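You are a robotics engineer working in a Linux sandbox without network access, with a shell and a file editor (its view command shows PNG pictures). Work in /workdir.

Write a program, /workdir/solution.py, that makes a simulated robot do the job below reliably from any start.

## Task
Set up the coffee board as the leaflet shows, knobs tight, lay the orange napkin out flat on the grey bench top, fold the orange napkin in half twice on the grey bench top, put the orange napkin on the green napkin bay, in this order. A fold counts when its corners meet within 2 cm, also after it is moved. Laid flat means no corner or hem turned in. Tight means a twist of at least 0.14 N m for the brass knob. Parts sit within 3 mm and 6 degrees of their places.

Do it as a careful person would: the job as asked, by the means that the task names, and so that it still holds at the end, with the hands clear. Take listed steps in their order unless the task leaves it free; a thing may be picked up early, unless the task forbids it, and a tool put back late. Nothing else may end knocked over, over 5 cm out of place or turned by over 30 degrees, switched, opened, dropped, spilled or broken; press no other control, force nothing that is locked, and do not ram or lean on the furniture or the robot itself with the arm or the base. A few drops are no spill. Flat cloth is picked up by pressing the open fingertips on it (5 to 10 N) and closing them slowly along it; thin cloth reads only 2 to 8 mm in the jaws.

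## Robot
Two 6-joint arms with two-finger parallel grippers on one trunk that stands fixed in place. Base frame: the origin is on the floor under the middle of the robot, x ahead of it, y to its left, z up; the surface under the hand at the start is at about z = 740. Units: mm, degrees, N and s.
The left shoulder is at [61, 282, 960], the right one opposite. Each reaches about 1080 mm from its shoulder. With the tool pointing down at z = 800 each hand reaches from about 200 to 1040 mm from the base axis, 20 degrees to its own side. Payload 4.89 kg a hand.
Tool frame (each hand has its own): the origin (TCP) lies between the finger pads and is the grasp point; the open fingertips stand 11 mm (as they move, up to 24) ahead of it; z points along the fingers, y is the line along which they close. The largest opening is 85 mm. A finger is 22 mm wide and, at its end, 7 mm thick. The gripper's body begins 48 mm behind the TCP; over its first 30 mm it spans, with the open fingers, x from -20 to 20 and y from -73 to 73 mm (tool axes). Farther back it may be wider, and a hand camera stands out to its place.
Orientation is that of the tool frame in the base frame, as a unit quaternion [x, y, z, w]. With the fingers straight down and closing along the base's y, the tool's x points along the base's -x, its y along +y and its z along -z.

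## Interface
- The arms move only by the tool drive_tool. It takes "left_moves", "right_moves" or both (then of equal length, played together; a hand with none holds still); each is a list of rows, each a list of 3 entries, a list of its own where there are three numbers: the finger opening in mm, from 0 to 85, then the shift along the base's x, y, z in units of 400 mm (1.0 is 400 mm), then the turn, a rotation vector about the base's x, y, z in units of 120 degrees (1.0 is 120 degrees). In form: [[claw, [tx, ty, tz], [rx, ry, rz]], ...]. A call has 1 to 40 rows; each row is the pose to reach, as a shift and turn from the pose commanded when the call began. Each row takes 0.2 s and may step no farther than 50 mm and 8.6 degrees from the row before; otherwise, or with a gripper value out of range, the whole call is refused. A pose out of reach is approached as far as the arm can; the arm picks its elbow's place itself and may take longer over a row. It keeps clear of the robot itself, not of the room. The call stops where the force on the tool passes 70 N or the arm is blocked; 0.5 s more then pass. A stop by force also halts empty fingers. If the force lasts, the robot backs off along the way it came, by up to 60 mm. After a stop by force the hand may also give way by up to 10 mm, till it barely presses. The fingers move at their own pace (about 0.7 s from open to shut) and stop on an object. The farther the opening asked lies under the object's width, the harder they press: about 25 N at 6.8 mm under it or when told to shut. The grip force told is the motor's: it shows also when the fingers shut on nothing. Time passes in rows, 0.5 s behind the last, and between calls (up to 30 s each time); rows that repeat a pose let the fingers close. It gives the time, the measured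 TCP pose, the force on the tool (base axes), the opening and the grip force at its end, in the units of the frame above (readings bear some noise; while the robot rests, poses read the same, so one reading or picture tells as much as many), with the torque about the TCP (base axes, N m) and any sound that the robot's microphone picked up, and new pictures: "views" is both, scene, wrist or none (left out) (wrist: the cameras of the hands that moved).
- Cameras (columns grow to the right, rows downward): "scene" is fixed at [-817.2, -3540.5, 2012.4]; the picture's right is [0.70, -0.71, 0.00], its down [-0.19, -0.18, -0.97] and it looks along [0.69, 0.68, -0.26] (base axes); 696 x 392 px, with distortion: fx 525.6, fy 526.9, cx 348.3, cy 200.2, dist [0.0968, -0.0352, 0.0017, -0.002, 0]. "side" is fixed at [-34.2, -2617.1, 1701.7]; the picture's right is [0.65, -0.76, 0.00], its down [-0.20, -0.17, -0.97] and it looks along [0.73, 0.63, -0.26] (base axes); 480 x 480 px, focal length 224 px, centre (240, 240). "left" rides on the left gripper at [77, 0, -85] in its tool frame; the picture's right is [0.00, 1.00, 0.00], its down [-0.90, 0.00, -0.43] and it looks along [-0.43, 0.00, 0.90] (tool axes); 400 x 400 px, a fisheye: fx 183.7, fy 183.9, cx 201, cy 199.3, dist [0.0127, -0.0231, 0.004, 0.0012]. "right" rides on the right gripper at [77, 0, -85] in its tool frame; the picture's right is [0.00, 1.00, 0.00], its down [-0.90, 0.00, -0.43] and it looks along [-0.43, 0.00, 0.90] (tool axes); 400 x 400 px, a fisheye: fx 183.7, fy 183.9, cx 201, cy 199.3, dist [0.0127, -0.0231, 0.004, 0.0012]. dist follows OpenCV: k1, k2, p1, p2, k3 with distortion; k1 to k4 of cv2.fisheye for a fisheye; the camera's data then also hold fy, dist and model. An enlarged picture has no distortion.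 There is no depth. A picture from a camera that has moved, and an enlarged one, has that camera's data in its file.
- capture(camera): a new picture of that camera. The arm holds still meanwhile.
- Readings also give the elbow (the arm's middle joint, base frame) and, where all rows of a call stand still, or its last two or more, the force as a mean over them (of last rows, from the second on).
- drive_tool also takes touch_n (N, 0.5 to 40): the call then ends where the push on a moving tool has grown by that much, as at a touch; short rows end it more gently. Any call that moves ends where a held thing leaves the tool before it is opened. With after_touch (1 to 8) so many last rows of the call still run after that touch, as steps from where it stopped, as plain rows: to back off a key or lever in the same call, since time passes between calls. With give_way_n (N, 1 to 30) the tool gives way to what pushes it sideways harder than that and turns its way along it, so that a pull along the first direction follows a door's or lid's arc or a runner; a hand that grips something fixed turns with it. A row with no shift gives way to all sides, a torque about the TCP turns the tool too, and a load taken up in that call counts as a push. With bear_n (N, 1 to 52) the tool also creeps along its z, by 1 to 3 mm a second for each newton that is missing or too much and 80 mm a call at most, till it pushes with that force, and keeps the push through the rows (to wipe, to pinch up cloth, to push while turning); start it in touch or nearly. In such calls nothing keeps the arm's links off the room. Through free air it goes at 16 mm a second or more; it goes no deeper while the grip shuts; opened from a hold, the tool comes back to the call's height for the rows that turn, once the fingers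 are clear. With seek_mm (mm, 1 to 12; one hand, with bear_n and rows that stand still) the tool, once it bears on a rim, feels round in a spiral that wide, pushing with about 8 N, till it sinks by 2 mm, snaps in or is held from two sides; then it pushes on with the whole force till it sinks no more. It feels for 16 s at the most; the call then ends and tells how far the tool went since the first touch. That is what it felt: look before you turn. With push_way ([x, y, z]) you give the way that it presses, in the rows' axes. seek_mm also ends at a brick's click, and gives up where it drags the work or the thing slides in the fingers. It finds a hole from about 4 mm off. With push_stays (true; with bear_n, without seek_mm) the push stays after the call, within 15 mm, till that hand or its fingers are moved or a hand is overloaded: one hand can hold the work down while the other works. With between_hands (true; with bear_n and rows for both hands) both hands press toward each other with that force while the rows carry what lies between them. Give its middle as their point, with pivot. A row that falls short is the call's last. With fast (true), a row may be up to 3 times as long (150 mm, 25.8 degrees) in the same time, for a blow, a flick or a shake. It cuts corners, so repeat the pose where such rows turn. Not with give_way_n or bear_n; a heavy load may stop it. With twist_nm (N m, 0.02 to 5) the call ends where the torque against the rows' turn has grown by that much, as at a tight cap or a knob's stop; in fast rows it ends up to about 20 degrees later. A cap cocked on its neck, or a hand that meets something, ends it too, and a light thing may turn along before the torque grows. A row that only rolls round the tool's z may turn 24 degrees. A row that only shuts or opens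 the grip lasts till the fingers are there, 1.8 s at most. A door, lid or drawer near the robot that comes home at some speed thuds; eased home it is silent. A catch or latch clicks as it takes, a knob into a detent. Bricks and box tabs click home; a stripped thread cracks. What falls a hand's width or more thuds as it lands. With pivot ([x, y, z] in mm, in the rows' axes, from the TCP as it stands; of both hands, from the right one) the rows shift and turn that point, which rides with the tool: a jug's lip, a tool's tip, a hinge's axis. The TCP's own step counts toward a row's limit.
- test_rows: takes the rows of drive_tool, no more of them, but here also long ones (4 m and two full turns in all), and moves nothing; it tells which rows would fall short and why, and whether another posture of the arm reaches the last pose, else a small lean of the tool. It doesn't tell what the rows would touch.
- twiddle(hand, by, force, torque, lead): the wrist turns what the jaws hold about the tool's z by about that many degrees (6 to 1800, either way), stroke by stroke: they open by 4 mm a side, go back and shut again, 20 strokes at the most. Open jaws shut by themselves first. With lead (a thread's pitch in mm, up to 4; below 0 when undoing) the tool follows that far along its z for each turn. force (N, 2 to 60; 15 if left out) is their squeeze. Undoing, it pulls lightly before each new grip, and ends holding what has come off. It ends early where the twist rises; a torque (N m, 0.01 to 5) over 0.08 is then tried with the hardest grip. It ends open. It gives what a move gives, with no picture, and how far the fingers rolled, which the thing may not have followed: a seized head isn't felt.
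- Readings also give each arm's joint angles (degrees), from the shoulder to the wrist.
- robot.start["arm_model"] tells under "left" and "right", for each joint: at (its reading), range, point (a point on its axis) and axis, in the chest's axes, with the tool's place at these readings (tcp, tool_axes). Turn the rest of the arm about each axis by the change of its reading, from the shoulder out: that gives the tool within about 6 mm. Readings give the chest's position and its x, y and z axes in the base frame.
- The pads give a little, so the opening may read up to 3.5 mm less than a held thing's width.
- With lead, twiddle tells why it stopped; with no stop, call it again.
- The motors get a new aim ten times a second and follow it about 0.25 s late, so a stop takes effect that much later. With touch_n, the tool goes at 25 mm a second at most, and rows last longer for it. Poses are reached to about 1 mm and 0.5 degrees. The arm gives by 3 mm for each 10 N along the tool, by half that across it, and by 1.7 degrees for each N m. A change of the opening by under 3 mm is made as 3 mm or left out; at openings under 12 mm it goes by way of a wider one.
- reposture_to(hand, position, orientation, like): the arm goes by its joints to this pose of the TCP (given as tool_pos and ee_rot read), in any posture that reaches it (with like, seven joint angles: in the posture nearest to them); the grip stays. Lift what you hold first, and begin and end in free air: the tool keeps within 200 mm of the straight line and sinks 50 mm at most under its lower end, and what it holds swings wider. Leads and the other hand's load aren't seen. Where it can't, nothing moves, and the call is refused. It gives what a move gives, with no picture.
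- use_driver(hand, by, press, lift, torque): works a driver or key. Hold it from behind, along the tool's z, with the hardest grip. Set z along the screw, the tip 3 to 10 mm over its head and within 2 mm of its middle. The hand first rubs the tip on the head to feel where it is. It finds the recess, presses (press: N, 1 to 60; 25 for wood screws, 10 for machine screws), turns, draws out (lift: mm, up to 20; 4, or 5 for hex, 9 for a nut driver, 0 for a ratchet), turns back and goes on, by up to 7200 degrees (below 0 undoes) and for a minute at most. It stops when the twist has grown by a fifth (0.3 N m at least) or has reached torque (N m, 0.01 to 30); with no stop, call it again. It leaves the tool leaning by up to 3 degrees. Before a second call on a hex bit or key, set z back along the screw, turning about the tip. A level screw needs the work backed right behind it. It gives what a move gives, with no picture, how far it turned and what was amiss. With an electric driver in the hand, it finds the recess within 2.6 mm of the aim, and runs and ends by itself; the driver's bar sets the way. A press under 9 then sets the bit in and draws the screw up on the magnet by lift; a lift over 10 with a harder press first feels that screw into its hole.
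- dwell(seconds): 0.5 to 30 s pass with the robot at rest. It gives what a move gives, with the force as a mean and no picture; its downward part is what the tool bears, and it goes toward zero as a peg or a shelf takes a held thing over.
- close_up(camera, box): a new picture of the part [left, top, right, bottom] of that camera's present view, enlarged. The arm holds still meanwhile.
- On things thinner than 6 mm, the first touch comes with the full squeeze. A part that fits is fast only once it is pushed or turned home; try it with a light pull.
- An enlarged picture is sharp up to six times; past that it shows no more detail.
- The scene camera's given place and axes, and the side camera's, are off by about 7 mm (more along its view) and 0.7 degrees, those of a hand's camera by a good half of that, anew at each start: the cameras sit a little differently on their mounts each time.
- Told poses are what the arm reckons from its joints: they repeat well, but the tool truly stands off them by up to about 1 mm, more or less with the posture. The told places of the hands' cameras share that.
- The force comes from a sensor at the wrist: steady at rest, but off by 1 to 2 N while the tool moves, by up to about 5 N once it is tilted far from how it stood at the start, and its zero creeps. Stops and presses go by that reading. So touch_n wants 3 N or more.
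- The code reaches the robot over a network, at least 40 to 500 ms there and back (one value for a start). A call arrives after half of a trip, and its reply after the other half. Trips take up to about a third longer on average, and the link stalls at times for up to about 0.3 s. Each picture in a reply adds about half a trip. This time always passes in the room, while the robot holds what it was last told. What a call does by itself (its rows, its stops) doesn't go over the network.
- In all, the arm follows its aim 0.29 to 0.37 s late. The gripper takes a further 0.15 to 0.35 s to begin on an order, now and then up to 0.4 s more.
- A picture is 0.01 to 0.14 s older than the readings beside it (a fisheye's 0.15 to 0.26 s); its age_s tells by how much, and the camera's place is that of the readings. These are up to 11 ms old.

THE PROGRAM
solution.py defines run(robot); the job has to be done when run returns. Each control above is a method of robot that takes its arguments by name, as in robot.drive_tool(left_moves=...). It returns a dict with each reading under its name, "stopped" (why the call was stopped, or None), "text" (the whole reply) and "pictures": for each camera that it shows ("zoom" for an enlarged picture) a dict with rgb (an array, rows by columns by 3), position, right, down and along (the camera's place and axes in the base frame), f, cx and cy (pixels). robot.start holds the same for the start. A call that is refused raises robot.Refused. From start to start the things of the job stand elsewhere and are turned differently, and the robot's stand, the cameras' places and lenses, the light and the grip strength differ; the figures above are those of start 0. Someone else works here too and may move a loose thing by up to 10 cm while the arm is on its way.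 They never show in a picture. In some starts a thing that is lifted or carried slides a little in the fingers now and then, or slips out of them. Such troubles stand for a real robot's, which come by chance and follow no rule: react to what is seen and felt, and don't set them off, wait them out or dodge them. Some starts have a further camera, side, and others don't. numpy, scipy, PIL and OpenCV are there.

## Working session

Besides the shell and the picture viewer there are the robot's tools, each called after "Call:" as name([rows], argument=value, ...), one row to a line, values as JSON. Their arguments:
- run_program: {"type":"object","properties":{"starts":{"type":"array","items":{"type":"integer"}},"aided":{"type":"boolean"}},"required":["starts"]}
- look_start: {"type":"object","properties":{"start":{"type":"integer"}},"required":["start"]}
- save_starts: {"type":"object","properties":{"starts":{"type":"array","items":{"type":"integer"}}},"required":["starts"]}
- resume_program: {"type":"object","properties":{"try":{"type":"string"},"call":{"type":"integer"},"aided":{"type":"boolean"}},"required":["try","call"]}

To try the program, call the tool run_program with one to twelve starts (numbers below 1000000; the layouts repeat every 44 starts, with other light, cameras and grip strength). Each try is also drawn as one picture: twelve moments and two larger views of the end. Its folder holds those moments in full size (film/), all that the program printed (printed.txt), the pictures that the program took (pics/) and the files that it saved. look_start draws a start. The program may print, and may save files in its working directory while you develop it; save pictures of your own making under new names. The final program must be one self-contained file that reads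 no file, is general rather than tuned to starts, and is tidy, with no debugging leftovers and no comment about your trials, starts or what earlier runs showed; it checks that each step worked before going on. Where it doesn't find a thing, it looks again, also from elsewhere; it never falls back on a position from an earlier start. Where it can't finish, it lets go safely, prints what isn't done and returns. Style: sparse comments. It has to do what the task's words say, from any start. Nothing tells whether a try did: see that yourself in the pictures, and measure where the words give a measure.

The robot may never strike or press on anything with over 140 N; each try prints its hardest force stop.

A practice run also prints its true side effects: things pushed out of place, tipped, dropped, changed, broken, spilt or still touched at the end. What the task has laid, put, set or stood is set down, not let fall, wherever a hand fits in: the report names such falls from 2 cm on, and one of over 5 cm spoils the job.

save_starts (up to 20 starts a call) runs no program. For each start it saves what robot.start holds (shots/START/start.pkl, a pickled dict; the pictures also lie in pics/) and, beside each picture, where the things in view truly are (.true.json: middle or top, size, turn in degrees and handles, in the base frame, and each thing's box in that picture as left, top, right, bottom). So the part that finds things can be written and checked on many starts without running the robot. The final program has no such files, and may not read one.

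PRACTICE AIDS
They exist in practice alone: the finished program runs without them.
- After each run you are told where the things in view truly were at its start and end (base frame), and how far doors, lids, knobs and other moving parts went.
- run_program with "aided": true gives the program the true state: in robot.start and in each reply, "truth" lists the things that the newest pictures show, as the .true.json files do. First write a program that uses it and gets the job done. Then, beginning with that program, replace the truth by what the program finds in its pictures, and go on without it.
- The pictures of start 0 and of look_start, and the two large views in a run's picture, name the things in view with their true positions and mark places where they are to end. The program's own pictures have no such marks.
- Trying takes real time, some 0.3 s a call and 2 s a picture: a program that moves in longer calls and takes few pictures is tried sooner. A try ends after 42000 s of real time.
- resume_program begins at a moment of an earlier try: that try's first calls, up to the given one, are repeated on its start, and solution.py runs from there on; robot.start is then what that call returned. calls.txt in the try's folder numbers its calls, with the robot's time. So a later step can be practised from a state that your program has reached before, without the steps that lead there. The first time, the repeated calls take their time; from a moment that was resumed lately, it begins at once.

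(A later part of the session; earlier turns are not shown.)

```bash
cd /workdir; cat src/a_core.py; cat dev/lib.py; ls; ls tries | tail -15
```

```text
"""Sets up the coffee board, then flattens, folds and stows the napkin, by wrist cameras and touch."""
import itertools
import re

import cv2
import numpy as np
from scipy import ndimage
from scipy.spatial.transform import Rotation as Rot

UP = np.array([0.0, 0.0, 1.0])
DOWN = Rot.from_quat([0, 1, 0, 0])
BENCH = 740.0


class Trouble(Exception):
    """A step did not work, but may if it is tried again."""


class Lost(Exception):
    """The job cannot be finished."""


# ---------------------------------------------------------------- geometry

def norm(v):
    return np.linalg.norm(v, axis=-1)


def unit(v):
    v = np.asarray(v, float)
    return v / (norm(v)[..., None] + 1e-12)


def wrap(angle, period=360.0):
    return (angle + period / 2) % period - period / 2


def heading(v):
    return np.degrees(np.arctan2(v[1], v[0]))


def way(angle):
    a = np.radians(angle)
    return np.stack([np.cos(a), np.sin(a), np.zeros_like(a)], -1)


def at(p, z):
    return np.array([p[0], p[1], z], float)


def spin(angle):
    return Rot.from_euler("z", angle, degrees=True)


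def frame(yaw, tilt=0.0, roll=0.0):
    """Tool orientation: the camera faces yaw, and the fingers lean that way by tilt."""
    return spin(yaw) * Rot.from_euler("y", -tilt, degrees=True) * DOWN * spin(roll)


def turn_of(rot):
    """The yaw, tilt and roll of a leaning tool."""
    fingers = rot.apply(UP)
    turn = (heading(fingers), np.degrees(np.arccos(-fingers[2])))
    return *turn, heading((frame(*turn).inv() * rot).apply([1, 0, 0]))


# ---------------------------------------------------------------- arms

def tip(opening):
    """How far the fingertips stand ahead of the TCP."""
    return np.sqrt(57.15 ** 2 - (opening / 2 - 5) ** 2) - 32.2


class Hand:
    def __init__(self, bot, name):
        self.bot, self.name = bot, name
        self.side = 1 if name == "left" else -1
        model = bot.now["arm_model"][name]
        point, axis = np.array(model["point"]), np.array(model["axis"])
        self.base = point[0] + np.array(bot.now["chest position"])
        flat = point - np.outer(point @ axis[1], axis[1])
        self.span = norm(flat[3] - flat[1]) + norm(flat[4] - flat[3])
        self.offset = abs((point[6] - point[0]) @ axis[1])
        self.link = abs((point[6] - point[5]) @ axis[5])
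        self.length = abs((np.array(model["tcp"]) - point[5]) @ axis[6])
        self.turn = np.array([heading(self.rot.apply([-1, 0, 0])), 0.0, 0.0])
        self.claw = 85.0
        self.mount, self.white = np.zeros(6), None

    @property
    def pos(self):
        return np.array(self.bot.now[self.name + "_tool_pos"], float)

    @property
    def rot(self):
        return Rot.from_quat(self.bot.now[self.name + "_ee_rot"])

    @property
    def width(self):
        return self.bot.now[self.name + "_gripper_width"]

    @property
    def force(self):
        return np.array(self.bot.now[self.name + "_contact_force"], float)

    @property
    def other(self):
        return self.bot.right if self.side > 0 else self.bot.left

    def posture(self, pos, rot):
        """Reach to spare (mm), last joint's angle, wrist's side bend and the first wrist joint's place."""
        x, _, z = rot.as_matrix().T
        wrist = pos - self.length * z - self.base
        swing = heading(wrist) + self.side * np.degrees(np.arcsin(min(1.0, self.offset / norm(wrist[:2]))))
        ahead, across = way(swing), way(swing + 90)
        link = unit(np.cross(z, across))
        joint = wrist - self.link * link
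        stretch = np.hypot(joint @ ahead, joint[2])
        roll = np.degrees(np.arctan2(np.cross(-link, x) @ z, -link @ x))
        bend = np.degrees(np.arcsin(z @ across))
        return min(self.span - stretch, stretch - 230), roll, bend, self.base + joint - (joint @ across) * across

    def reaches(self, pos, turn, spare=6.0):
        slack, roll, bend, _ = self.posture(np.asarray(pos, float), frame(*turn))
        return slack > spare and abs(roll) < 170 and abs(bend) < 62

    def unwound(self, start, turn0, pos, turn):
        """The yaw to turn to, counted the way round that the last joint allows."""
        best = None
        for extra in (0, 360, -360):
            goal = np.array([turn0[0] + wrap(turn[0] - turn0[0]) + extra, turn[1], turn[2]])
            rolls = [self.posture(start + (pos - start) * s, frame(*(turn0 + (goal - turn0) * s)))[1]
                     for s in np.linspace(0, 1, 9)]
            worst = np.abs(np.degrees(np.unwrap(np.radians(rolls)))).max()
            if best is None or worst < best[0] - 1:
                best = (worst, goal)
        return best[1]

    def plan(self, stops, step=48.0, rows=None):
        """Rows through the stops; a stop is (position, turn or None, opening or None)."""
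        pos, turn, out = self.pos, self.turn.copy(), []
        lag = (self.rot * frame(*turn).inv()).as_rotvec()
        for k, stop in enumerate(stops):
            goal, aim, claw = (list(stop) + [None, None])[:3]
            goal = pos if goal is None else np.asarray(goal, float)
            aim = turn if aim is None else self.unwound(pos, turn, goal, (list(aim) + [0.0, 0.0])[:3])
            self.claw = self.claw if claw is None else float(np.clip(claw, 0, 85))
            change = np.abs(aim - turn)
            upright = max(abs(aim[1]), abs(turn[1])) < 1e-6 and norm(goal - pos) < 1e-6 and not lag.any()
            angle = np.hypot(change[0] + change[2], change[1]) + np.degrees(norm(lag))
            n = int(max(1, np.ceil(norm(goal - pos) / step), np.ceil(angle / (22 if upright else 8.3))))
            n = rows[k] if rows else n
            for s in np.arange(1, n + 1) / n:
                out.append((self.claw, pos + (goal - pos) * s,
                            Rot.from_rotvec(lag * (1 - s)) * frame(*(turn + (aim - turn) * s))))
            pos, turn, lag = goal, aim, np.zeros(3)
        self.turn = turn
        return out

    def go(self, *stops, step=48.0, **options):
        return self.bot.drive({self: self.plan(stops, step)}, **options)

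    def shift(self, by, rows=1, claw=None, **options):
        """A straight move counted from the commanded pose, for use in contact."""
        self.claw = self.claw if claw is None else float(np.clip(claw, 0, 85))
        moves = [[self.claw, list(np.asarray(by, float) * k / rows / 400), [0, 0, 0]] for k in range(1, rows + 1)]
        return self.bot.call("drive_tool", **{self.name + "_moves": moves}, **options)

    def grip(self, claw):
        self.shift([0, 0, 0], 2, claw)
        return self.width


class Bot:
    def __init__(self, robot):
        self.robot, self.now = robot, dict(robot.start)
        self.left, self.right = Hand(self, "left"), Hand(self, "right")
        self.hands, self.deadline = (self.left, self.right), 9000.0

    def call(self, name, **arguments):
        if self.now["time"] > self.deadline:
            self.deadline = np.inf
            raise Lost("it takes too long")
        try:
            reply = getattr(self.robot, name)(**arguments)
        except self.robot.Refused as refusal:
            raise Trouble(f"the robot refused {name}: {refusal}") from refusal
        self.now.update(reply)
        trace(self, name, arguments, reply)  #dev
        return reply

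    def drive(self, plans, on_cloth=False, **options):
        """Plays planned rows of one or both hands; cloth that brushes off a finger does not end the move."""
        base = {hand: (hand.pos, hand.rot) for hand in plans}
        total, first = max(len(rows) for rows in plans.values()), 0
        while True:
            moves, last = {hand: [] for hand in plans}, first
            while last < total and last - first < 40:
                rows = {hand: rows[min(last, len(rows) - 1)] for hand, rows in plans.items()}
                turns = {hand: (row[2] * base[hand][1].inv()).as_rotvec(degrees=True) for hand, row in rows.items()}
                if max(norm(t) for t in turns.values()) > 168:
                    break
                for hand, row in rows.items():
                    moves[hand].append([row[0], list((row[1] - base[hand][0]) / 400), list(turns[hand] / 120)])
                last += 1
            reply = self.call("drive_tool", **{hand.name + "_moves": rows for hand, rows in moves.items()}, **options)
            brushed = re.search(r"row (\d+).*left the tool", reply["stopped"] or "")
            if on_cloth and brushed:
                first, base = min(first + int(brushed[1]), last) - 1, {hand: (hand.pos, hand.rot) for hand in plans}
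            elif last >= total or reply["stopped"]:
                return reply
            else:
                first, base = last, {hand: rows[min(last, len(rows)) - 1][1:] for hand, rows in plans.items()}

    def together(self, left, right, step=48.0, **options):
        """Both hands pass their stops at the same moments."""
        counts = []
        for k in range(1, len(left) + 1):
            lengths = []
            for hand, stops in zip(self.hands, (left, right)):
                kept = hand.turn, hand.claw
                before = len(hand.plan(stops[:k - 1], step))
                hand.turn, hand.claw = kept
                lengths.append(len(hand.plan(stops[:k], step)) - before)
                hand.turn, hand.claw = kept
            counts.append(max(lengths))
        return self.drive({self.left: self.left.plan(left, rows=counts),
                           self.right: self.right.plan(right, rows=counts)}, **options)


import sys,glob,pickle,json,os
exec(''.join(open(f).read() for f in sorted(glob.glob('/workdir/src/*.py'))))
def trace(*a): pass
def keep(*a): pass
def versus(*a): return ''
def log(*a): print(*a)
np.set_printoptions(precision=2,suppress=True,linewidth=200)
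class FH:
    def __init__(s,name): s.name=name; s.white=None; s.mount=np.zeros(6); s.side=1 if name=='left' else -1
def views(d,pat='*'):
    H={n:FH(n) for n in('left','right')}; out=[]
    for f in sorted(glob.glob(f'{d}/v[0-9][0-9][0-9]_{pat}.pkl')):
        r=pickle.load(open(f,'rb')); h=H[r['hand']]; h.pos,h.rot,h.width=r['tool'][0],Rot.from_quat(r['tool'][1]),r['tool'][2]
        if 'mount' in r:
            h=FH(r['hand']); h.pos,h.rot,h.width=r['tool'][0],Rot.from_quat(r['tool'][1]),r['tool'][2]; h.mount=r['mount']; h.white=r['white']
        v=View(r['data'],h); v.call=r.get('call'); v.tag=r['tag']; v.file=f; v.extra=r.get('extra'); out.append(v)
    return out
def bgr(v,s=1):
    im=np.clip(v.rgb,0,255).astype(np.uint8)[:,:,::-1].copy()
    return cv2.resize(im,None,fx=s,fy=s,interpolation=cv2.INTER_CUBIC) if s!=1 else im
sys.path.insert(0,'/workdir/dev')
from mg import montage
def show(ims,cols=4,out='/workdir/dev/m.png',rot=False,size=None): montage(ims,out,cols,rot,size)
def draw(v,items,s=2,text=None):
    im=bgr(v,s)
    for model,place in items:
        pairs=place.world(outline(model,place,v)); 
        if not len(pairs): continue
        px=v.project(pairs[:,0]); _,_,w,near=match(v,pairs,0.6)
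        for p,ok in zip(px,(w>.3)&near):
            cv2.circle(im,tuple(np.round(((p+.5)*s-.5)*8).astype(int)),int(9+2*s),(0,255,0) if ok else (255,0,255),-1,cv2.LINE_AA,3)
    if text: cv2.putText(im,text,(3,18),0,.55,(255,255,255),3); cv2.putText(im,text,(3,18),0,.55,(0,0,0),1)
    return im
def measure(build,g0,items,slack,reaches=(1.5,1,.7,.5,.5),mount=False,gs=2.0):
    """joint fit of shape parameters; items: list of [place, views]"""
    keys=list(g0); g=np.array([g0[k] for k in keys],float); free=np.flatnonzero(slack)
    for reach in reaches:
        hands=list({id(v.hand):v.hand for _,vs in items for v in vs}.values()) if mount else []
        n=len(g)+len(items)*len(free)+6*len(hands)
        H=np.zeros((n,n)); b=np.zeros(n); rows=[]
        M=build(**dict(zip(keys,g))); Ms=[build(**dict(zip(keys,g+1e-3*np.eye(len(g))[k]))) for k in range(len(g))]
        for i,(pl,vs) in enumerate(items):
            for v in vs:
                v.mounted(v.hand.mount); e=outline(M,pl,v); q,a,w,_=match(v,pl.world(e),reach)
                f=lambda pl,e:((v.project(pl.world(e[:,0]))-q)*a).sum(1)
                r=f(pl,e); J=np.zeros((len(r),n))
                for k,m in enumerate(Ms):
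                    e2=outline(m,pl,v)
                    if len(e2)==len(e): J[:,k]=(f(pl,e2)-r)/1e-3
                for j,k in enumerate(free):
                    d=np.eye(6)[k]*.01; J[:,len(g)+i*len(free)+j]=(f(Place(pl.pos+d[:3],Rot.from_rotvec(d[3:],degrees=True)*pl.rot),e)-r)/.01
                if mount:
                    o=len(g)+len(items)*len(free)+6*[id(h) for h in hands].index(id(v.hand))
                    for k in range(6): v.mounted(v.hand.mount+np.eye(6)[k]*.01); J[:,o+k]=(f(pl,e)-r)/.01
                    v.mounted(v.hand.mount)
                rows.append((J,r,w,np.full(len(r),max(.5,.3*reach*v.focal[0]/norm(pl.pos-v.eye)))))
        J,r,w,wd=[np.concatenate(x) for x in zip(*rows)]; st=np.zeros(n)
        pri=np.r_[np.full(len(g),gs),np.tile(np.array(slack)[free],len(items)),np.tile([3,3,3,.5,.5,.5],len(hands))]**-2.0
        for _ in range(6):
            W=w/(1+((r+J@st)/wd)**2)/(4*wd**2); st=-np.linalg.solve(J.T@(J*W[:,None])+np.diag(pri),J.T@(W*r))
        g+=st[:len(g)]
        for i,it in enumerate(items):
            d=np.zeros(6); d[free]=st[len(g)+i*len(free):len(g)+(i+1)*len(free)]; it[0]=Place(it[0].pos+d[:3],Rot.from_rotvec(d[3:],degrees=True)*it[0].rot)
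        for j,h in enumerate(hands): o=len(g)+len(items)*len(free)+6*j; h.mount=h.mount+st[o:o+6]
    for _,vs in items:
        for v in vs: v.mounted(v.hand.mount)
    return dict(zip(keys,np.round(g,2).tolist()))
from ov import truth
def startviews(n):
    s=pickle.load(open(f'/workdir/shots/{n}/start.pkl','rb')); out=[]
    for k in('left','right'):
        h=FH(k); h.pos,h.rot,h.width=np.array(s[k+'_tool_pos']),Rot.from_quat(s[k+'_ee_rot']),85.
        out.append(View(s['pictures'][k],h))
    return out

KINDS={k.name.replace(' ','_'):k for k in COUNTS}
def checks(d,pat='*',sel=None,cols=6,size=320):
    ims=[]
    for v in views(d,pat):
        k=KINDS.get(v.tag.replace('held_',''))
        if k is None or v.extra is None: continue
        pl=Place(v.extra[0],Rot.from_quat(v.extra[1])); s,c=support(k.edges,pl,v),colouring(k,pl,v)
        if sel and not sel(v,s,c): continue
        ims.append(draw(v,[(k.edges,pl)],1,f'{os.path.basename(v.file)[1:4]} {v.tag} {s:.2f} {c:.2f}'))
    return ims
def picview(run,k,mount=np.zeros(6),white=None,width=85.,name='left'):
    f=glob.glob(f'/workdir/runs/{run}/pics/{k:03d}_*.png')[0]; d=json.load(open(f[:-4]+'.json')); d['rgb']=cv2.imread(f)[:,:,::-1]
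    h=FH(name); h.mount=np.array(mount,float); h.white=white if white is not None else np.array([200,190,170.]); h.width=width
    h.pos,h.rot=np.array(d['position'])+[0,0,2000],Rot.identity(); v=View(d,h); v.shows=lambda p:v.inside(v.project(p),4); return v
dev
pics
runs
shots
solution.py
src
start0ls: cannot access 'tries': No such file or directory
```

```bash
cd /workdir; grep -n -v "check \|stray\|calibrated" runs/083_start105/log.txt | cut -c1-220 | tail -40; echo; grep -n -v "check \|stray\|calibrated" runs/083_start108/log.txt | cut -c1-230 | head -60
```

```text
48:   poses [737. 336. 819.] [(0.92, 7, -118), (1.21, 86, -95), (1.21, 91, -95)] flipped 0.35 colour 0.74
49:   poses [711. 271. 765.] [(0.37, 11, 83), (1.16, 90, -95), (1.15, 90, -95)] flipped 0.43 colour 0.74
50: found post [710.68 271.33 763.47] 90 -95 [([710.0, 271.0, 763.0], 90), ([648.0, -138.0, 811.0], 0)]
51:route post left [-94.73 -37.7 ] [ 2.82 52.  ]  [747.26 336.87 748.  ] 0
52:   lying [0.22 0.57 0.07] 0.97
53: seen post [716.25 336.68 763.21] moved [0.22 0.57 0.07] [err [6.3, 65.7, 7.2] yaw 0.3 truetilt 90]
54: gripped post 14.0 [-0.07 -0.04 -0.24] [0.9 1.8 3.4] 19.6
55: held post 14.0 change [-1.46  0.67  1.37] [0.37 1.32 0.53] 0.84 [err [-1.3, 0.5, 1.6] yaw 0.3 truetilt 0]
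56: board [ 0.24  0.1  -0.39] 0.16 0.06 0.8
57: down post [-0.66 -0.35 18.25] [-2.  -1.8  1. ] [err [-0.1, 0.8, 1.2] yaw 0.8 truetilt 1]
58: down post [-0.88 -0.51 18.77] [-2.2 -2.5  0.6] [err [-0.1, 0.6, 1.8] yaw 0.8 truetilt 1]
59: down post [ 0.71  0.39 20.5 ] [-2.2 -2.3  1.7] [err [0.1, 1.5, 1.5] yaw 0.3 truetilt 2]
60: down post [-0.21 -0.25 19.27] [-1.9 -2.5  0.7] [err [-0.6, 1.1, 1.3] yaw 0.8 truetilt 1]
61: down post [-0.75 -0.31 18.46] [-3.4 -3.3  1.5] [err [-0.2, 0.6, 1.5] yaw 0.4 truetilt 1]
62: down post [ 0.05  0.76 18.12] [-2.6 -2.4  1. ] [err [-0.1, 1.0, 2.1] yaw 0.8 truetilt 1]
63: down post [ 0.1  -0.54  1.65] [-2.1 -2.6  1. ] [err [-0.1, 0.3, 1.7] yaw 0.8 truetilt 1]
64: hemmed [-4.84  0.48 -2.07]
65: in post 0 (-1, 1, 0)
66: board [ 0.02  0.98 -0.21] 0.19 0.02 0.81
68: after post [ 0.83 -0.37  0.  ] 0.21 [err [-0.6, 1.0, 0.0] yaw 0.0 truetilt 0]
69:RESULT post 271.4
70:route post left [10.    0.94] [2.82 0.  ]  [752.92 222.01 748.  ] 0
72: seen post [ 648.09 -137.5   746.  ] moved [-1.09  2.02  0.  ] [err [0.1, 0.5, 0.0] yaw 0.4 truetilt 0]
73: gripped post 14.0 [-0.09  0.51 -0.41] [-0.5  0.1  0.6] 22.3
74:DROP post 2 [713.   87.5 917. ] 156 290.1
75: trouble the held thing left the tool 5.9 [713.   87.5 917. ] [{'name': 'stand post', 'centre': [748.0, 337.0, 813.0], 'size': [14.0, 14.0, 130.0], 'yaw': -87.0, 'tilt': 0, 'foot_top_z': [748.0, 878.0]}, {'name': 'sta
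76:  call 158 295.6 v 56
77:refind post
91:   poses [812. -59. 747.] [(0.68, 4, 119), (1.21, 88, 2), (0.94, 110, -1)] flipped 0.42 colour 0.83
92:   poses [813. -57. 754.] [(0.37, 4, 115), (1.07, 86, 2), (0.94, 95, 1)] flipped 0.48 colour 0.83
93: found post [814.53 -56.87 747.95] 86 2 [([748.0, 337.0, 813.0], 0), ([818.0, -58.0, 747.0], 90)]
94:route post right [1.57 4.3 ] [-90.   0.] relay [811. -55. 747.] 90
95:   lying [-0.08  0.14  0.03] 0.76
96: seen post [749.66 -58.56 743.1 ] moved [-0.08  0.14  0.03] [err [-68.3, -0.6, 3.1] yaw 18.1 truetilt 90]
97: gripped post 14.0 [ 0.16 -0.06 -0.27] [-0.7  0.3  0.7] 23.0
98: held post 14.0 change [-0.23  0.16  1.01] [ 0.55  0.21 -0.  ] 0.72 [err [-0.4, 68.9, 13.2] yaw 2.1 truetilt 94]
99: held post 14.0 change [-0.44 -0.08  1.92] [-0.26  0.4  -0.01] 0.7 [err [0.4, 68.8, 13.1] yaw 1.7 truetilt 94]
100: down post [ 0.39 -0.25  5.08] [0.  1.5 1. ] [err [0.4, 68.8, 13.1] yaw 1.7 truetilt 94]
101:TROUBLE there is no bare spot for the post 190
102:CRASH Lost('there is no bare spot for the post')

3:missing []
7:   handle 356.0 0.04 0.01
8:   handle 306.0 0.02 0.02
15:   handle 172.0 0.25 0.01
24:missing []
25:route post left [ 83.9  -15.04] [  0.01 -15.  ]  [797.08 355.89 748.  ] 0
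27: seen post [846.85 -28.43 746.  ] moved [ 0.6  -0.52  0.  ] [err [-0.2, -1.4, 0.0] yaw 0.1 truetilt 0]
28: gripped post 14.1 [ 0.04  0.38 -0.17] [0.1 0.3 1.1] 18.0
29: held post 14.1 change [ 0.96 -0.02  0.44] [ 0.09 -0.5  -0.02] 0.86 [err [0.1, -0.4, 0.3] yaw -0.1 truetilt 0]
30: board [-0.01  0.39  0.31] 0.04 0.09 0.97
31: down post [ 0.13 -0.2   0.43] [-0.6  0.3  1.6] [err [0.2, 0.1, 0.4] yaw 0.1 truetilt 0]
32: hemmed [-2.9  2.8 -0.2]
33: in post 0 (0, 0, 0)
34: board [-0.21  0.34  0.32] 0.03 0.09 0.97
36: after post [-0.19  0.12  0.  ] -0.08 [err [-0.1, 0.3, 0.0] yaw 0.0 truetilt 0]
37:RESULT post 147.3
38:route post left [-5.79 14.9 ] [ 0.01 15.  ]  [797.1  240.89 748.  ] 0
40: seen post [840.42 -83.23 746.  ] moved [-0.07  0.2   0.  ] [err [-0.6, -0.2, 0.0] yaw -0.0 truetilt 0]
41: gripped post 14.1 [-0.08 -0.02  0.32] [-0.2  0.4  0.5] 22.0
42:DROP post 3 [807.1 148.2 936.7] 96 166.2
43: trouble the held thing left the tool 6.1 [807.1 148.2 936.7] [{'name': 'stand post', 'centre': [797.0, 356.0, 813.0], 'size': [14.0, 14.0, 130.0], 'yaw': 180.0, 'tilt': 0, 'foot_top_z': [748.0, 878.0]}, {'name': 'stand post', 
44:  call 98 170.7 v 40
45:refind post
59:   poses [909.  32. 747.] [(0.59, 7, 56), (1.05, 83, 19), (1.03, 89, 18)] flipped 0.26 colour 1.0
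60:   poses [909.  30. 745.] [(0.35, 3, 111), (1.08, 92, 18), (1.07, 92, 18)] flipped 0.45 colour 1.0
61: found post [910.27  30.21 746.04] 92 18 [([797.0, 356.0, 813.0], 0), ([910.0, 30.0, 747.0], 90)]
62:route post left [18.28 18.43] [90. 20.] relay [ 562. -325.  747.] 90
63:   lying [-0.71  0.51 -0.06] 0.79
64: seen post [847.87  10.33 747.76] moved [-0.71  0.51 -0.06] [err [-62.1, -19.7, 7.8] yaw -0.1 truetilt 90]
65: gripped post 27.9 [-37.67  47.21  95.19] [-0.5  0.8  1.2] 0.1
66:route post left [-162.14  -41.49] [-90. -43.] relay [582. 395. 747.] 90
67: trouble a move was stopped: stopped in row 12 (right hand): the force on the tool passed its limit at 77 N (the readings are from after the stop) (hand on the other arm); the commanded pose is now the measured one 27.9 [871.3 
68:route post left [-162.14  -41.49] [-90. -43.] relay [582. 395. 747.] 90
69: trouble a move was stopped: stopped in row 5 (right hand): the force on the tool passed its limit at 93 N (the readings are from after the stop) (hand on the other arm); the commanded pose is now the measured one 84.7 [852.9  
70: trouble a move was stopped: stopped in row 6 (left hand): the force on the tool passed its limit at 72 N (the readings are from after the stop) (hand on the other arm); the commanded pose is now the measured one 68.0 [840.9  7
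71:route post left [-162.14  -41.49] [-90. -43.] relay [582. 395. 747.] 90
72:   lying [-0.29  0.06 -0.05] 0.9
73: seen post [847.58  10.39 747.71] moved [-0.29  0.06 -0.05] [err [-62.4, -19.6, 7.7] yaw -0.1 truetilt 90]
74: gripped post 27.9 [-56.51  21.89 194.25] [-0.2  0.4  0.3] 0.0
75:route post left [-162.13  -18.56] [-90. -20.] relay [ 562. -325.  747.] 90
76:   lying [ 0.19 -0.   -0.04] 0.93
77: seen post [847.77  10.39 747.67] moved [ 0.19 -0.   -0.04] [err [-62.2, -19.6, 7.7] yaw -0.1 truetilt 90]
78: gripped post 28.3 [-59.95  20.85 193.08] [-0.6  0.3  0.1] 0.1
79:route post right [17.87 41.62] [90. 43.] relay [ 862. -325.  747.] 90
80:   lying [ 0.91 -0.49  0.07] 1.0
81: seen post [848.67   9.9  747.74] moved [ 0.91 -0.49  0.07] [err [-61.3, -20.1, 7.7] yaw 0.3 truetilt 90]
82: gripped post 27.9 [-78.48 -66.56 105.77] [0.7 0.4 0.2] 0.2
83: trouble a move was stopped: stopped in row 8 (right hand): the force on the tool passed its limit at 76 N (the readings are from after the stop) (hand on the other arm); the commanded pose is now the measured one 27.6 [864.1 -
84:route post left [18.32 18.59] [90. 20.] relay [ 562. -325.  747.] 90
85: trouble a move was stopped: stopped in row 3 (right hand): the force on the tool passed its limit at 104 N (the readings are from after the stop) (hand on the other arm); the commanded pose is now the measured one 86.5 [ 846.1
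86:route post left [18.32 18.59] [90. 20.] relay [ 562. -325.  747.] 90
87:   lying [-1.02  0.2   0.01] 0.91
88: seen post [847.65  10.11 747.75] moved [-1.02  0.2   0.01] [err [-62.3, -19.9, 7.7] yaw 0.4 truetilt 90]
89: gripped post 14.1 [ 0.25  0.08 -0.02] [-0.6 -0.5  0.4] 19.2
90: held post 14.1 change [ 0.03  1.51 -0.09] [ 2.21 -0.02 -0.01] 0.79 [err [1.0, -64.5, 6.9] yaw 0.2 truetilt 89]
91: held post 14.1 change [ 0.15  1.66 -0.74] [ 2.29 -0.22 -0.06] 0.68 [err [0.3, -64.2, 8.6] yaw 0.7 truetilt 91]
92: down post [-0.74 -0.22  1.61] [-1.3 -0.2  0.7] [err [0.3, -64.2, 8.6] yaw 0.7 truetilt 91]
93:route post right [ 89.69 -37.98] [ 0.01 52.  ]  [797.1  240.89 748.  ] 0
94:   lying [-1.11  0.57 -0.07] 0.94
95: seen post [ 560.15 -324.65  748.54] moved [-1.11  0.57 -0.07] [err [-0.9, -63.6, 8.5] yaw 0.4 truetilt 90]
```

```bash
cd /workdir; grep -n "" runs/083_start108/trace.txt | sed -n '94,150p' | cut -c1-210; sed -n '178,195p' runs/083_start105/trace.txt | cut -c1-210
```

```text
94:94 t=160.5 rt=147 drive_tool {} left [837.8, -82.9, 876.7] w=14.1 F=[-0.4, 0.0, -0.5]  []
95:95 t=163.7 rt=150 drive_tool {} left [806.9, 148.6, 935.9] w=19.9 F=[-0.2, 0.1, 0.2]  []
96:96 t=166.2 rt=152 drive_tool {} left [807.1, 148.2, 936.7] w=6.1 F=[-0.1, -0.2, -0.1]  []
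97:97 t=167.7 rt=153 drive_tool {} left [807.1, 148.2, 936.7] w=27.9 F=[-0.3, 0.0, -0.1]  []
98:98 t=170.7 rt=155 drive_tool {} left [806.8, 148.6, 1021.2] w=85.1 F=[0.2, 0.2, -0.5]  []
99:99 t=175.2 rt=158 drive_tool {} left [430.3, 649.7, 1009.7] w=85.1 F=[0.2, -0.4, 0.5]  []
100:100 t=179.4 rt=161 drive_tool {} right [843.8, -55.5, 1080.2] w=85.1 F=[0.0, 0.1, 0.2]  []
101:101 t=179.4 rt=161 close_up {'camera': 'right', 'box': [171, 96, 232, 158]}  
102:102 t=181.6 rt=163 drive_tool {} right [830.3, 3.0, 1079.7] w=85.1 F=[0.7, -0.3, -0.1]  []
103:103 t=181.6 rt=163 capture {'camera': 'right'} right [830.3, 3.0, 1079.7] w=85.1 F=[0.7, -0.3, -0.1]  ['taken']
104:104 t=181.6 rt=165 close_up {'camera': 'right', 'box': [138, 124, 173, 158]}  
105:105 t=181.6 rt=165 close_up {'camera': 'right', 'box': [167, 125, 202, 161]}  
106:106 t=181.6 rt=166 close_up {'camera': 'right', 'box': [270, 140, 311, 181]}  
107:107 t=181.6 rt=166 close_up {'camera': 'right', 'box': [214, 56, 246, 88]}  
108:108 t=181.6 rt=167 close_up {'camera': 'right', 'box': [204, 50, 236, 82]}  
109:109 t=181.6 rt=168 capture {'camera': 'right'} right [830.3, 3.0, 1079.7] w=85.1 F=[0.7, -0.3, -0.1]  ['taken']
110:110 t=181.6 rt=168 close_up {'camera': 'right', 'box': [124, 28, 300, 204]}  
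111:111 t=181.6 rt=184 close_up {'camera': 'right', 'box': [171, 118, 254, 201]}  
112:112 t=193.6 rt=193 drive_tool {} right [843.3, 8.3, 860.2] w=85.1 F=[0.2, -0.4, 0.2]  []
113:113 t=193.6 rt=193 close_up {'camera': 'right', 'box': [133, 164, 273, 304]}  
114:114 t=198.7 rt=196 drive_tool {} right [862.7, -3.8, 860.0] w=85.1 F=[0.3, -0.1, 0.1]  []
115:115 t=199.9 rt=197 drive_tool {} right [864.7, -5.4, 860.4] w=85.1 F=[0.2, -0.4, -0.1]  ['right hand out of reach, approached as far as the arm can: row 2 (row 2: joint 6 at its end (1 is at the shoulder); 
116:116 t=199.9 rt=198 close_up {'camera': 'right', 'box': [98, 51, 277, 230]}  
117:117 t=206.5 rt=210 drive_tool {} right [865.2, -6.2, 860.2] w=85.1 F=[0.1, -0.2, -0.1]  ['right hand out of reach, approached as far as the arm can: row 1 (row 1: joint 6 at its end (1 is at the shoulder); 
118:118 t=207.5 rt=211 drive_tool {} right [863.8, -8.7, 859.9] w=85.1 F=[0.5, -0.2, 0.4]  ['right hand out of reach, approached as far as the arm can: row 1 (row 1: joint 6 at its end (1 is at the shoulder); s
119:119 t=211.9 rt=214 drive_tool {} left [894.8, 84.7, 864.4] w=85.1 F=[-0.2, 0.3, -0.2]  ['left hand out of reach, approached as far as the arm can: row 17 (row 17: the arm would meet the other arm; short by 
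120:120 t=211.9 rt=215 close_up {'camera': 'left', 'box': [81, 92, 199, 210]}  
121:121 t=213.7 rt=217 drive_tool {} left [895.2, 85.6, 864.8] w=27.9 F=[-0.3, 0.4, -0.1]  ['left hand out of reach, approached as far as the arm can: row 1 (row 1: the arm would meet the other arm; short by 35
122:122 t=214.7 rt=218 drive_tool {'touch_n': 5.0} left [895.7, 85.1, 863.8] w=27.9 F=[-0.5, 0.8, 1.2]  ['left hand out of reach, approached as far as the arm can: row 1 (row 1: the arm would meet the other arm
123:123 t=215.9 rt=219 drive_tool {} left [895.7, 85.1, 863.8] w=27.9 F=[-0.7, 0.6, 1.3]  []
124:124 t=216.9 rt=220 drive_tool {} left [895.5, 84.9, 867.8] w=27.9 F=[-0.4, 0.3, -0.3]  ['left hand out of reach, approached as far as the arm can: row 1 (row 1: the arm would meet the other arm; short by 13
125:125 t=220.8 rt=224 drive_tool {} right [863.2, -21.4, 841.8] w=85.1 F=[1.6, 0.3, 0.6] STOP:stopped in row 12 (right hand): the force on the tool passed its limit at 77 N (the readings are from after the sto
126:126 t=221.9 rt=225 drive_tool {} left [870.3, 83.6, 851.8] w=27.9 F=[-0.2, -0.1, -0.5]  ['stops so far: 1, the hardest at 77 N']
127:127 t=229.1 rt=230 drive_tool {} left [868.2, 87.9, 911.1] w=80.8 F=[-0.4, 5.4, -41.6]  ['stops so far: 1, the hardest at 77 N']
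128:128 t=231.8 rt=236 drive_tool {} right [858.6, -34.6, 854.6] w=85.1 F=[13.6, -3.4, 0.2] STOP:stopped in row 5 (right hand): the force on the tool passed its limit at 93 N (the readings are from after the st
129:129 t=233.8 rt=237 drive_tool {} left [848.7, 72.5, 906.8] w=29.3 F=[-22.7, -13.2, -1.2]  ['stops so far: 2, the hardest at 93 N']
130:130 t=235.7 rt=239 drive_tool {} left [840.9, 73.0, 945.4] w=68.0 F=[-15.4, 5.7, -2.1] STOP:stopped in row 6 (left hand): the force on the tool passed its limit at 72 N (the readings are from after the stop
131:131 t=237.2 rt=240 drive_tool {} left [837.9, 65.2, 943.6] w=29.6 F=[-18.3, -10.4, -3.1]  ['stops so far: 3, the hardest at 93 N']
132:132 t=240.4 rt=242 drive_tool {} left [843.0, 70.8, 1028.7] w=85.1 F=[-0.5, 0.0, -0.3]  ['stops so far: 3, the hardest at 93 N']
133:133 t=243.9 rt=247 drive_tool {} right [852.1, -29.4, 872.9] w=85.1 F=[0.4, -0.2, 0.1]  ['right hand out of reach, approached as far as the arm can: row 7 (row 7: the arm would meet the other arm; short by 
134:134 t=246.6 rt=249 drive_tool {} left [868.6, 61.3, 971.5] w=85.1 F=[-0.8, -0.2, 0.5]  ['left hand out of reach, approached as far as the arm can: row 9 (row 9: joint 3 at its end (1 is at the shoulder); sh
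135:135 t=248.1 rt=250 drive_tool {} left [872.3, 59.6, 963.4] w=85.1 F=[-0.3, 0.2, 0.3]  ['stops so far: 3, the hardest at 93 N']
136:136 t=248.1 rt=250 close_up {'camera': 'left', 'box': [156, 148, 238, 230]}  
137:137 t=249.9 rt=252 drive_tool {} left [873.2, 58.7, 961.8] w=27.9 F=[-0.5, -0.1, 0.3]  ['left hand out of reach, approached as far as the arm can: row 1 (row 1: the arm would meet the other arm; short by 9.
138:138 t=250.9 rt=253 drive_tool {'touch_n': 5.0} left [873.2, 58.7, 961.8] w=27.9 F=[-0.5, 0.0, 0.4]  ['left hand out of reach, approached as far as the arm can: row 1 (row 1: the arm would meet the other arm
139:139 t=251.9 rt=253 drive_tool {'touch_n': 5.0} left [873.3, 58.8, 961.7] w=27.9 F=[-0.2, 0.4, 0.3]  ['left hand out of reach, approached as far as the arm can: row 1 (row 1: the arm would meet the other arm
140:140 t=253.1 rt=254 drive_tool {} left [873.3, 58.8, 961.8] w=27.9 F=[-0.4, -0.1, 0.2]  ['stops so far: 3, the hardest at 93 N']
141:141 t=254.1 rt=255 drive_tool {} left [873.3, 58.8, 961.7] w=27.9 F=[-0.2, 0.4, 0.5]  ['left hand out of reach, approached as far as the arm can: row 1 (row 1: the arm would meet the other arm; short by 6.0
142:142 t=256.3 rt=260 drive_tool {} right [852.2, -29.5, 873.2] w=85.1 F=[0.8, -0.2, 0.2]  ['right hand out of reach, approached as far as the arm can: row 1 (row 1: the arm would meet the other arm; short by 
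143:143 t=258.0 rt=262 drive_tool {} left [873.3, 58.8, 961.7] w=85.1 F=[-0.3, 0.2, 0.2]  ['left hand out of reach, approached as far as the arm can: row 1 (row 1: the arm would meet the other arm; short by 0.0
144:144 t=258.0 rt=262 close_up {'camera': 'left', 'box': [155, 148, 238, 231]}  
145:145 t=259.9 rt=264 drive_tool {} left [873.3, 58.8, 961.7] w=28.3 F=[-0.3, 0.1, -0.1]  ['left hand out of reach, approached as far as the arm can: row 1 (row 1: the arm would meet the other arm; short by 11
146:146 t=260.9 rt=265 drive_tool {'touch_n': 5.0} left [873.3, 58.8, 961.8] w=28.3 F=[-0.4, 0.3, 0.4]  ['left hand out of reach, approached as far as the arm can: row 1 (row 1: the arm would meet the other arm
147:147 t=261.8 rt=266 drive_tool {'touch_n': 5.0} left [873.3, 58.8, 961.7] w=28.3 F=[-0.6, 0.3, 0.1]  ['left hand out of reach, approached as far as the arm can: row 1 (row 1: the arm would meet the other arm
148:148 t=263.0 rt=266 drive_tool {} left [873.3, 58.8, 961.8] w=28.3 F=[-0.6, 0.3, -0.3]  ['stops so far: 3, the hardest at 93 N']
149:149 t=264.0 rt=267 drive_tool {} left [873.3, 58.8, 961.7] w=28.3 F=[-0.3, 0.2, 0.0]  ['left hand out of reach, approached as far as the arm can: row 1 (row 1: the arm would meet the other arm; short by 6.0
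150:150 t=266.9 rt=272 drive_tool {} left [873.3, 58.8, 961.7] w=85.1 F=[-0.5, 0.1, 0.1]  ['left hand out of reach, approached as far as the arm can: row 1 (row 1: the arm would meet the other arm; short by 0.0
178 t=337.8 rt=343 drive_tool {} right [841.8, -56.1, 850.7] w=85.1 F=[0.4, 1.1, 0.0]  []
179 t=337.8 rt=343 close_up {'camera': 'right', 'box': [136, 87, 269, 220]}  
180 t=340.1 rt=345 drive_tool {} right [841.2, -56.6, 829.6] w=28.0 F=[-0.1, 1.0, -0.1]  []
181 t=343.5 rt=347 drive_tool {'touch_n': 5.0} right [841.8, -56.8, 766.8] w=28.0 F=[-0.4, 0.2, 0.5]  []
182 t=345.1 rt=348 drive_tool {} right [841.8, -56.8, 766.9] w=14.0 F=[-0.7, 0.3, 0.7]  []
183 t=346.4 rt=350 drive_tool {} right [841.9, -57.0, 795.7] w=14.0 F=[0.6, 0.4, -0.6]  []
184 t=350.5 rt=354 drive_tool {} right [810.9, -148.9, 803.4] w=14.0 F=[-0.2, 0.8, 0.3]  []
185 t=350.5 rt=355 close_up {'camera': 'right', 'box': [104, 76, 303, 276]}  
186 t=350.5 rt=356 capture {'camera': 'right'} right [810.9, -148.9, 803.4] w=14.0 F=[-0.2, 0.8, 0.3]  ['taken']
187 t=352.4 rt=357 drive_tool {} right [811.7, -148.4, 806.4] w=14.0 F=[-0.5, 0.8, -0.1]  []
188 t=354.8 rt=359 drive_tool {'touch_n': 5.0} right [811.6, -148.1, 768.3] w=14.0 F=[0.0, 1.7, 2.1]  []
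189 t=356.1 rt=361 drive_tool {'touch_n': 3.5} right [811.3, -148.6, 768.3] w=14.0 F=[0.0, 1.5, 1.0] STOP:stopped in row 3 (right hand): the force on the tool changed by as much as was asked; the commanded pose
190 t=356.1 rt=361 close_up {'camera': 'right', 'box': [103, 76, 303, 275]}  
```

```bash
cd /workdir; sed -n '112,119p' runs/083_start108/trace.txt | cut -c1-700; cat dev/devhead.py | head -70; ls runs/083_start108 | grep -v "^v" | head -20; grep -l "joint 6 at its end" runs/0[5-8]*/trace.txt | head -40
```

```text
112 t=193.6 rt=193 drive_tool {} right [843.3, 8.3, 860.2] w=85.1 F=[0.2, -0.4, 0.2]  []
113 t=193.6 rt=193 close_up {'camera': 'right', 'box': [133, 164, 273, 304]}  
114 t=198.7 rt=196 drive_tool {} right [862.7, -3.8, 860.0] w=85.1 F=[0.3, -0.1, 0.1]  []
115 t=199.9 rt=197 drive_tool {} right [864.7, -5.4, 860.4] w=85.1 F=[0.2, -0.4, -0.1]  ['right hand out of reach, approached as far as the arm can: row 2 (row 2: joint 6 at its end (1 is at the shoulder); short by 0.0 mm and 5.0 degrees)']
116 t=199.9 rt=198 close_up {'camera': 'right', 'box': [98, 51, 277, 230]}  
117 t=206.5 rt=210 drive_tool {} right [865.2, -6.2, 860.2] w=85.1 F=[0.1, -0.2, -0.1]  ['right hand out of reach, approached as far as the arm can: row 1 (row 1: joint 6 at its end (1 is at the shoulder); short by 1.0 mm and 5.0 degrees)']
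118 t=207.5 rt=211 drive_tool {} right [863.8, -8.7, 859.9] w=85.1 F=[0.5, -0.2, 0.4]  ['right hand out of reach, approached as far as the arm can: row 1 (row 1: joint 6 at its end (1 is at the shoulder); short by 25.0 mm and 8.0 degrees)']
119 t=211.9 rt=214 drive_tool {} left [894.8, 84.7, 864.4] w=85.1 F=[-0.2, 0.3, -0.2]  ['left hand out of reach, approached as far as the arm can: row 17 (row 17: the arm would meet the other arm; short by 15.0 mm and 0.0 degrees)']
# ---- dev only
import time as _time, pickle as _pickle
_T0=[None]
def log(*a):
    with open('log.txt','a') as f:
        with np.printoptions(precision=2,suppress=True,linewidth=200): print(*[round(x,2) if isinstance(x,float) else x for x in a],file=f)
_N=[0]
def why():
    import sys; return sys.exc_info()[1]
def trace(bot,name,args,reply):
    _N[0]+=1
    if _T0[0] is None: _T0[0]=_time.time()
    hs=[h for h in bot.hands if h.name+'_moves' in args or args.get('hand')==h.name or args.get('camera')==h.name]
    o={k:v for k,v in args.items() if not k.endswith('_moves')}
    extra=[l for l in reply['text'].split('\n') if not l.startswith(('time','left_','right_','chest','left joints','right joints'))]
    with open('trace.txt','a') as f:
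        print(_N[0],f"t={bot.now['time']} rt={_time.time()-_T0[0]:.0f}",name,o,*[f"{h.name} {h.pos.tolist()} w={h.width} F={h.force.tolist()}" for h in hs if name!='close_up'],'STOP:'+str(reply['stopped']) if reply.get('stopped') else '',extra if name!='close_up' else '',file=f)
def true(bot,name):
    t=bot.now.get('truth'); 
    if t is None: return []
    t=t['things'] if isinstance(t,dict) else t
    return [x for x in t if x['name']==name]
# ---- end dev
_K=[0]
def keep(tag,v,extra=None):
    _K[0]+=1
    with open(f'v{_K[0]:03d}_{tag}.pkl','wb') as f:
        _pickle.dump(dict(tag=tag,hand=v.hand.name,data=dict(v.data),tool=(v.tool[0],v.tool[1].as_quat(),v.tool[2]),extra=extra,mount=v.hand.mount,white=v.hand.white,call=_N[0]),f)
_NM={'coffee board':'board','coffee dripper':'dripper','mesh filter':'filter','enamel mug':'mug','sugar pot':'sugar pot','milk pot':'milk pot','small water glass':'glass','sugar pot lid':'lid','stand bridge':'bridge','stand post':'post','brass knob':'knob','post holder':'post holder','leaflet':'leaflet'}
def versus(bot,name,place):
    t=bot.now.get('truth')
    if t is None: return ''
    t=t['things'] if isinstance(t,dict) else t
    c=[x for x in t if _NM.get(x['name'])==name and 'centre' in x]
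    if not c: return 'no truth'
    x=min(c,key=lambda x:norm(np.array(x['centre'])-place.pos)); p=at(x['centre'],x['foot_top_z'][0])
    if name=='mug': p=p-10.5*way(x['yaw']-90)
    return f"[err {np.round(place.pos-p,1).tolist()} yaw {wrap(place.yaw-x['yaw'],90 if name=='post' else 180):.1f} truetilt {x['tilt']}]"
calls.txt
film
film.png
log.txt
pics
printed.txt
scene_258.pkl
scene_355.pkl
scene_414.pkl
scene_98.pkl
solution.py
trace.txt
runs/058_start2/trace.txt
runs/058_start8/trace.txt
runs/061_start28/trace.txt
runs/061_start36/trace.txt
runs/061_start39/trace.txt
runs/061_start41/trace.txt
runs/063_start75/trace.txt
runs/063_start90/trace.txt
runs/065_start107/trace.txt
runs/072_start100/trace.txt
runs/077_start146/trace.txt
runs/083_start107/trace.txt
runs/083_start108/trace.txt
runs/083_start95/trace.txt
runs/083_start97/trace.txt
runs/083_start98/trace.txt
```

```bash
cd /workdir; for f in $(grep -l "out of reach" runs/0[6-8]*/trace.txt); do echo $f $(grep -c "out of reach" $f) $(grep "out of reach" $f | head -1 | sed 's/.*drive_tool//' | sed 's/out of reach, approached as far as the arm can//; s/(1 is at the shoulder)//' | cut -c1-200); done
```

```text
runs/061_start28/trace.txt 3 {} right [842.5, -30.5, 870.2] w=85.1 F=[0.5, 0.3, 0.5] ['right hand : row 21 (row 21: joint 6 at its end ; short by 5.0 mm and 3.0 degrees)']
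runs/061_start29/trace.txt 1 {} right [826.0, 59.8, 915.5] w=85.2 F=[-0.3, 0.0, -0.6] ['right hand : row 2 (row 2: joint 3 at its end ; short by 34.0 mm and 0.0 degrees)', 'head pan, tilt: [8.4, 48.0]']
runs/061_start36/trace.txt 1 {} left [562.5, 95.1, 860.4] w=85.2 F=[-0.2, -0.7, -0.1] ['left hand : row 7 (row 7: joint 6 at its end ; short by 3.0 mm and 2.0 degrees)']
runs/061_start39/trace.txt 2 {} left [707.8, 717.3, 859.9] w=84.8 F=[0.9, 0.5, 0.5] ['left hand : row 2 (row 2: joint 6 at its end ; short by 3.0 mm and 4.0 degrees)', 'head pan, tilt: [12.4, 49.3]']
runs/061_start41/trace.txt 3 {} right [866.5, -20.4, 905.1] w=85.3 F=[0.7, 0.2, -0.4] ['right hand : row 5 (row 5: joint 3 at its end ; short by 7.0 mm and 4.0 degrees)']
runs/062_start26/trace.txt 2 {} right [649.2, -69.2, 1190.8] w=85.3 F=[-0.5, 0.0, -0.7] ['right hand : row 21 (row 21: joint 3 at its end ; short by 2.0 mm and 7.0 degrees)', 'head pan, tilt: [9.9, 48.3]']
runs/062_start72/trace.txt 1 {} right [941.7, -355.4, 1079.6] w=85.2 F=[0.1, 1.4, 0.2] ['right hand : row 2 (row 2: joint 3 at its end ; short by 1.0 mm and 3.0 degrees)']
runs/062_start83/trace.txt 1 {} left [873.1, 19.8, 902.9] w=84.6 F=[-0.1, -0.2, -1.0] ['left hand : row 3 (row 3: joint 3 at its end ; short by 9.0 mm and 0.0 degrees)', 'head pan, tilt: [12.5, 48.0]']
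runs/062_start85/trace.txt 2 {} right [798.0, 90.9, 850.1] w=21.6 F=[0.4, 0.2, 0.3] ['right hand : row 10 (row 10: joint 3 at its end ; short by 5.0 mm and 4.0 degrees)', 'head pan, tilt: [14.9, 50.2]']
runs/063_start75/trace.txt 3 {} left [850.0, 262.2, 958.4] w=85.1 F=[0.4, -0.1, 0.0] ['left hand : row 2 (row 2: joint 6 at its end ; short by 3.0 mm and 3.0 degrees)']
runs/063_start88/trace.txt 1 {} left [595.5, -132.6, 847.7] w=30.0 F=[-0.9, -0.2, 0.6] STOP:stopped in row 7 (left hand): the arm was blocked (arm near the other arm); the commanded pose is now the measured one ['left hand : row
runs/063_start90/trace.txt 2 {} right [889.0, -47.6, 859.7] w=85.3 F=[0.0, 0.1, 0.0] ['right hand : row 2 (row 2: joint 6 at its end ; short by 2.0 mm and 4.0 degrees)', 'head pan, tilt: [2.6, 45.9]']
runs/065_start107/trace.txt 3 {} left [739.8, 197.6, 866.9] w=85.3 F=[-0.3, 0.1, 0.8] ['left hand : row 5 (row 5: joint 6 at its end ; short by 3.0 mm and 3.0 degrees)']
runs/065_start110/trace.txt 1 {} right [666.6, 264.9, 916.8] w=14.0 F=[-0.9, -1.4, 1.4] ['right hand : row 7 (row 7: joint 3 at its end ; short by 6.0 mm and 10.0 degrees)', 'head pan, tilt: [12.5, 48.1]']
runs/072_start100/trace.txt 1 {} left [817.7, 108.2, 938.4] w=85.1 F=[-0.3, 0.4, 0.4] ['left hand : row 17 (row 17: joint 6 at its end ; short by 3.0 mm and 3.0 degrees)']
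runs/074_start126/trace.txt 5 {} right [795.9, -175.1, 916.3] w=14.0 F=[-0.5, 0.3, 0.3] ['right hand : row 4 (row 4: joint 3 at its end ; short by 27.0 mm and 8.0 degrees)', 'head pan, tilt: [2.4, 46.9]']
runs/075_start126/trace.txt 5 {} right [795.8, -175.6, 916.2] w=14.0 F=[-0.5, 0.1, 0.3] ['right hand : row 4 (row 4: joint 3 at its end ; short by 28.0 mm and 8.0 degrees)', 'head pan, tilt: [2.4, 46.9]']
runs/077_start146/trace.txt 6 {} right [748.8, -29.5, 830.5] w=85.3 F=[-1.1, 0.2, 2.2] ['right hand : row 10 (row 10: joint 3 at its end ; short by 3.0 mm and 6.0 degrees)', 'head pan, tilt: [7.3, 47.9]']
runs/083_start101/trace.txt 9 {} right [761.5, -302.9, 1283.0] w=84.9 F=[-0.7, -0.4, 0.2] ['right hand : row 13 (row 13: joint 3 at its end ; short by 13.0 mm and 8.0 degrees)', 'head pan, tilt: [1.6, 46.2]']
runs/083_start103/trace.txt 1 {} left [947.4, 369.5, 1020.0] w=85.2 F=[-0.4, 1.2, 0.3] ['left hand : row 8 (row 8: joint 3 at its end ; short by 3.0 mm and 3.0 degrees)', 'head pan, tilt: [10.7, 46.2]']
runs/083_start107/trace.txt 6 {} left [645.9, 300.2, 860.0] w=84.7 F=[-0.2, -0.3, 0.0] ['left hand : row 2 (row 2: joint 6 at its end ; short by 4.0 mm and 5.0 degrees)']
runs/083_start108/trace.txt 33 {} right [864.7, -5.4, 860.4] w=85.1 F=[0.2, -0.4, -0.1] ['right hand : row 2 (row 2: joint 6 at its end ; short by 0.0 mm and 5.0 degrees)']
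runs/083_start95/trace.txt 3 {} right [697.8, -101.6, 866.0] w=85.2 F=[0.1, 0.7, 0.9] ['right hand : row 4 (row 4: joint 6 at its end ; short by 3.0 mm and 3.0 degrees)']
runs/083_start96/trace.txt 6 {} right [655.4, -86.0, 1281.9] w=85.3 F=[-0.5, 0.4, -0.2] ['right hand : row 18 (row 18: joint 3 at its end ; short by 3.0 mm and 10.0 degrees)', 'head pan, tilt: [4.9, 47.9]']
runs/083_start97/trace.txt 9 {} right [671.7, -66.4, 1282.4] w=85.2 F=[0.1, -1.3, -0.4] ['right hand : row 19 (row 19: joint 3 at its end ; short by 3.0 mm and 8.0 degrees)', 'head pan, tilt: [9.6, 47.6]']
runs/083_start98/trace.txt 4 {} right [854.3, -233.7, 855.3] w=85.2 F=[-0.3, -0.2, 0.5] ['right hand : row 12 (row 12: joint 3 at its end ; short by 3.0 mm and 9.0 degrees)']
```

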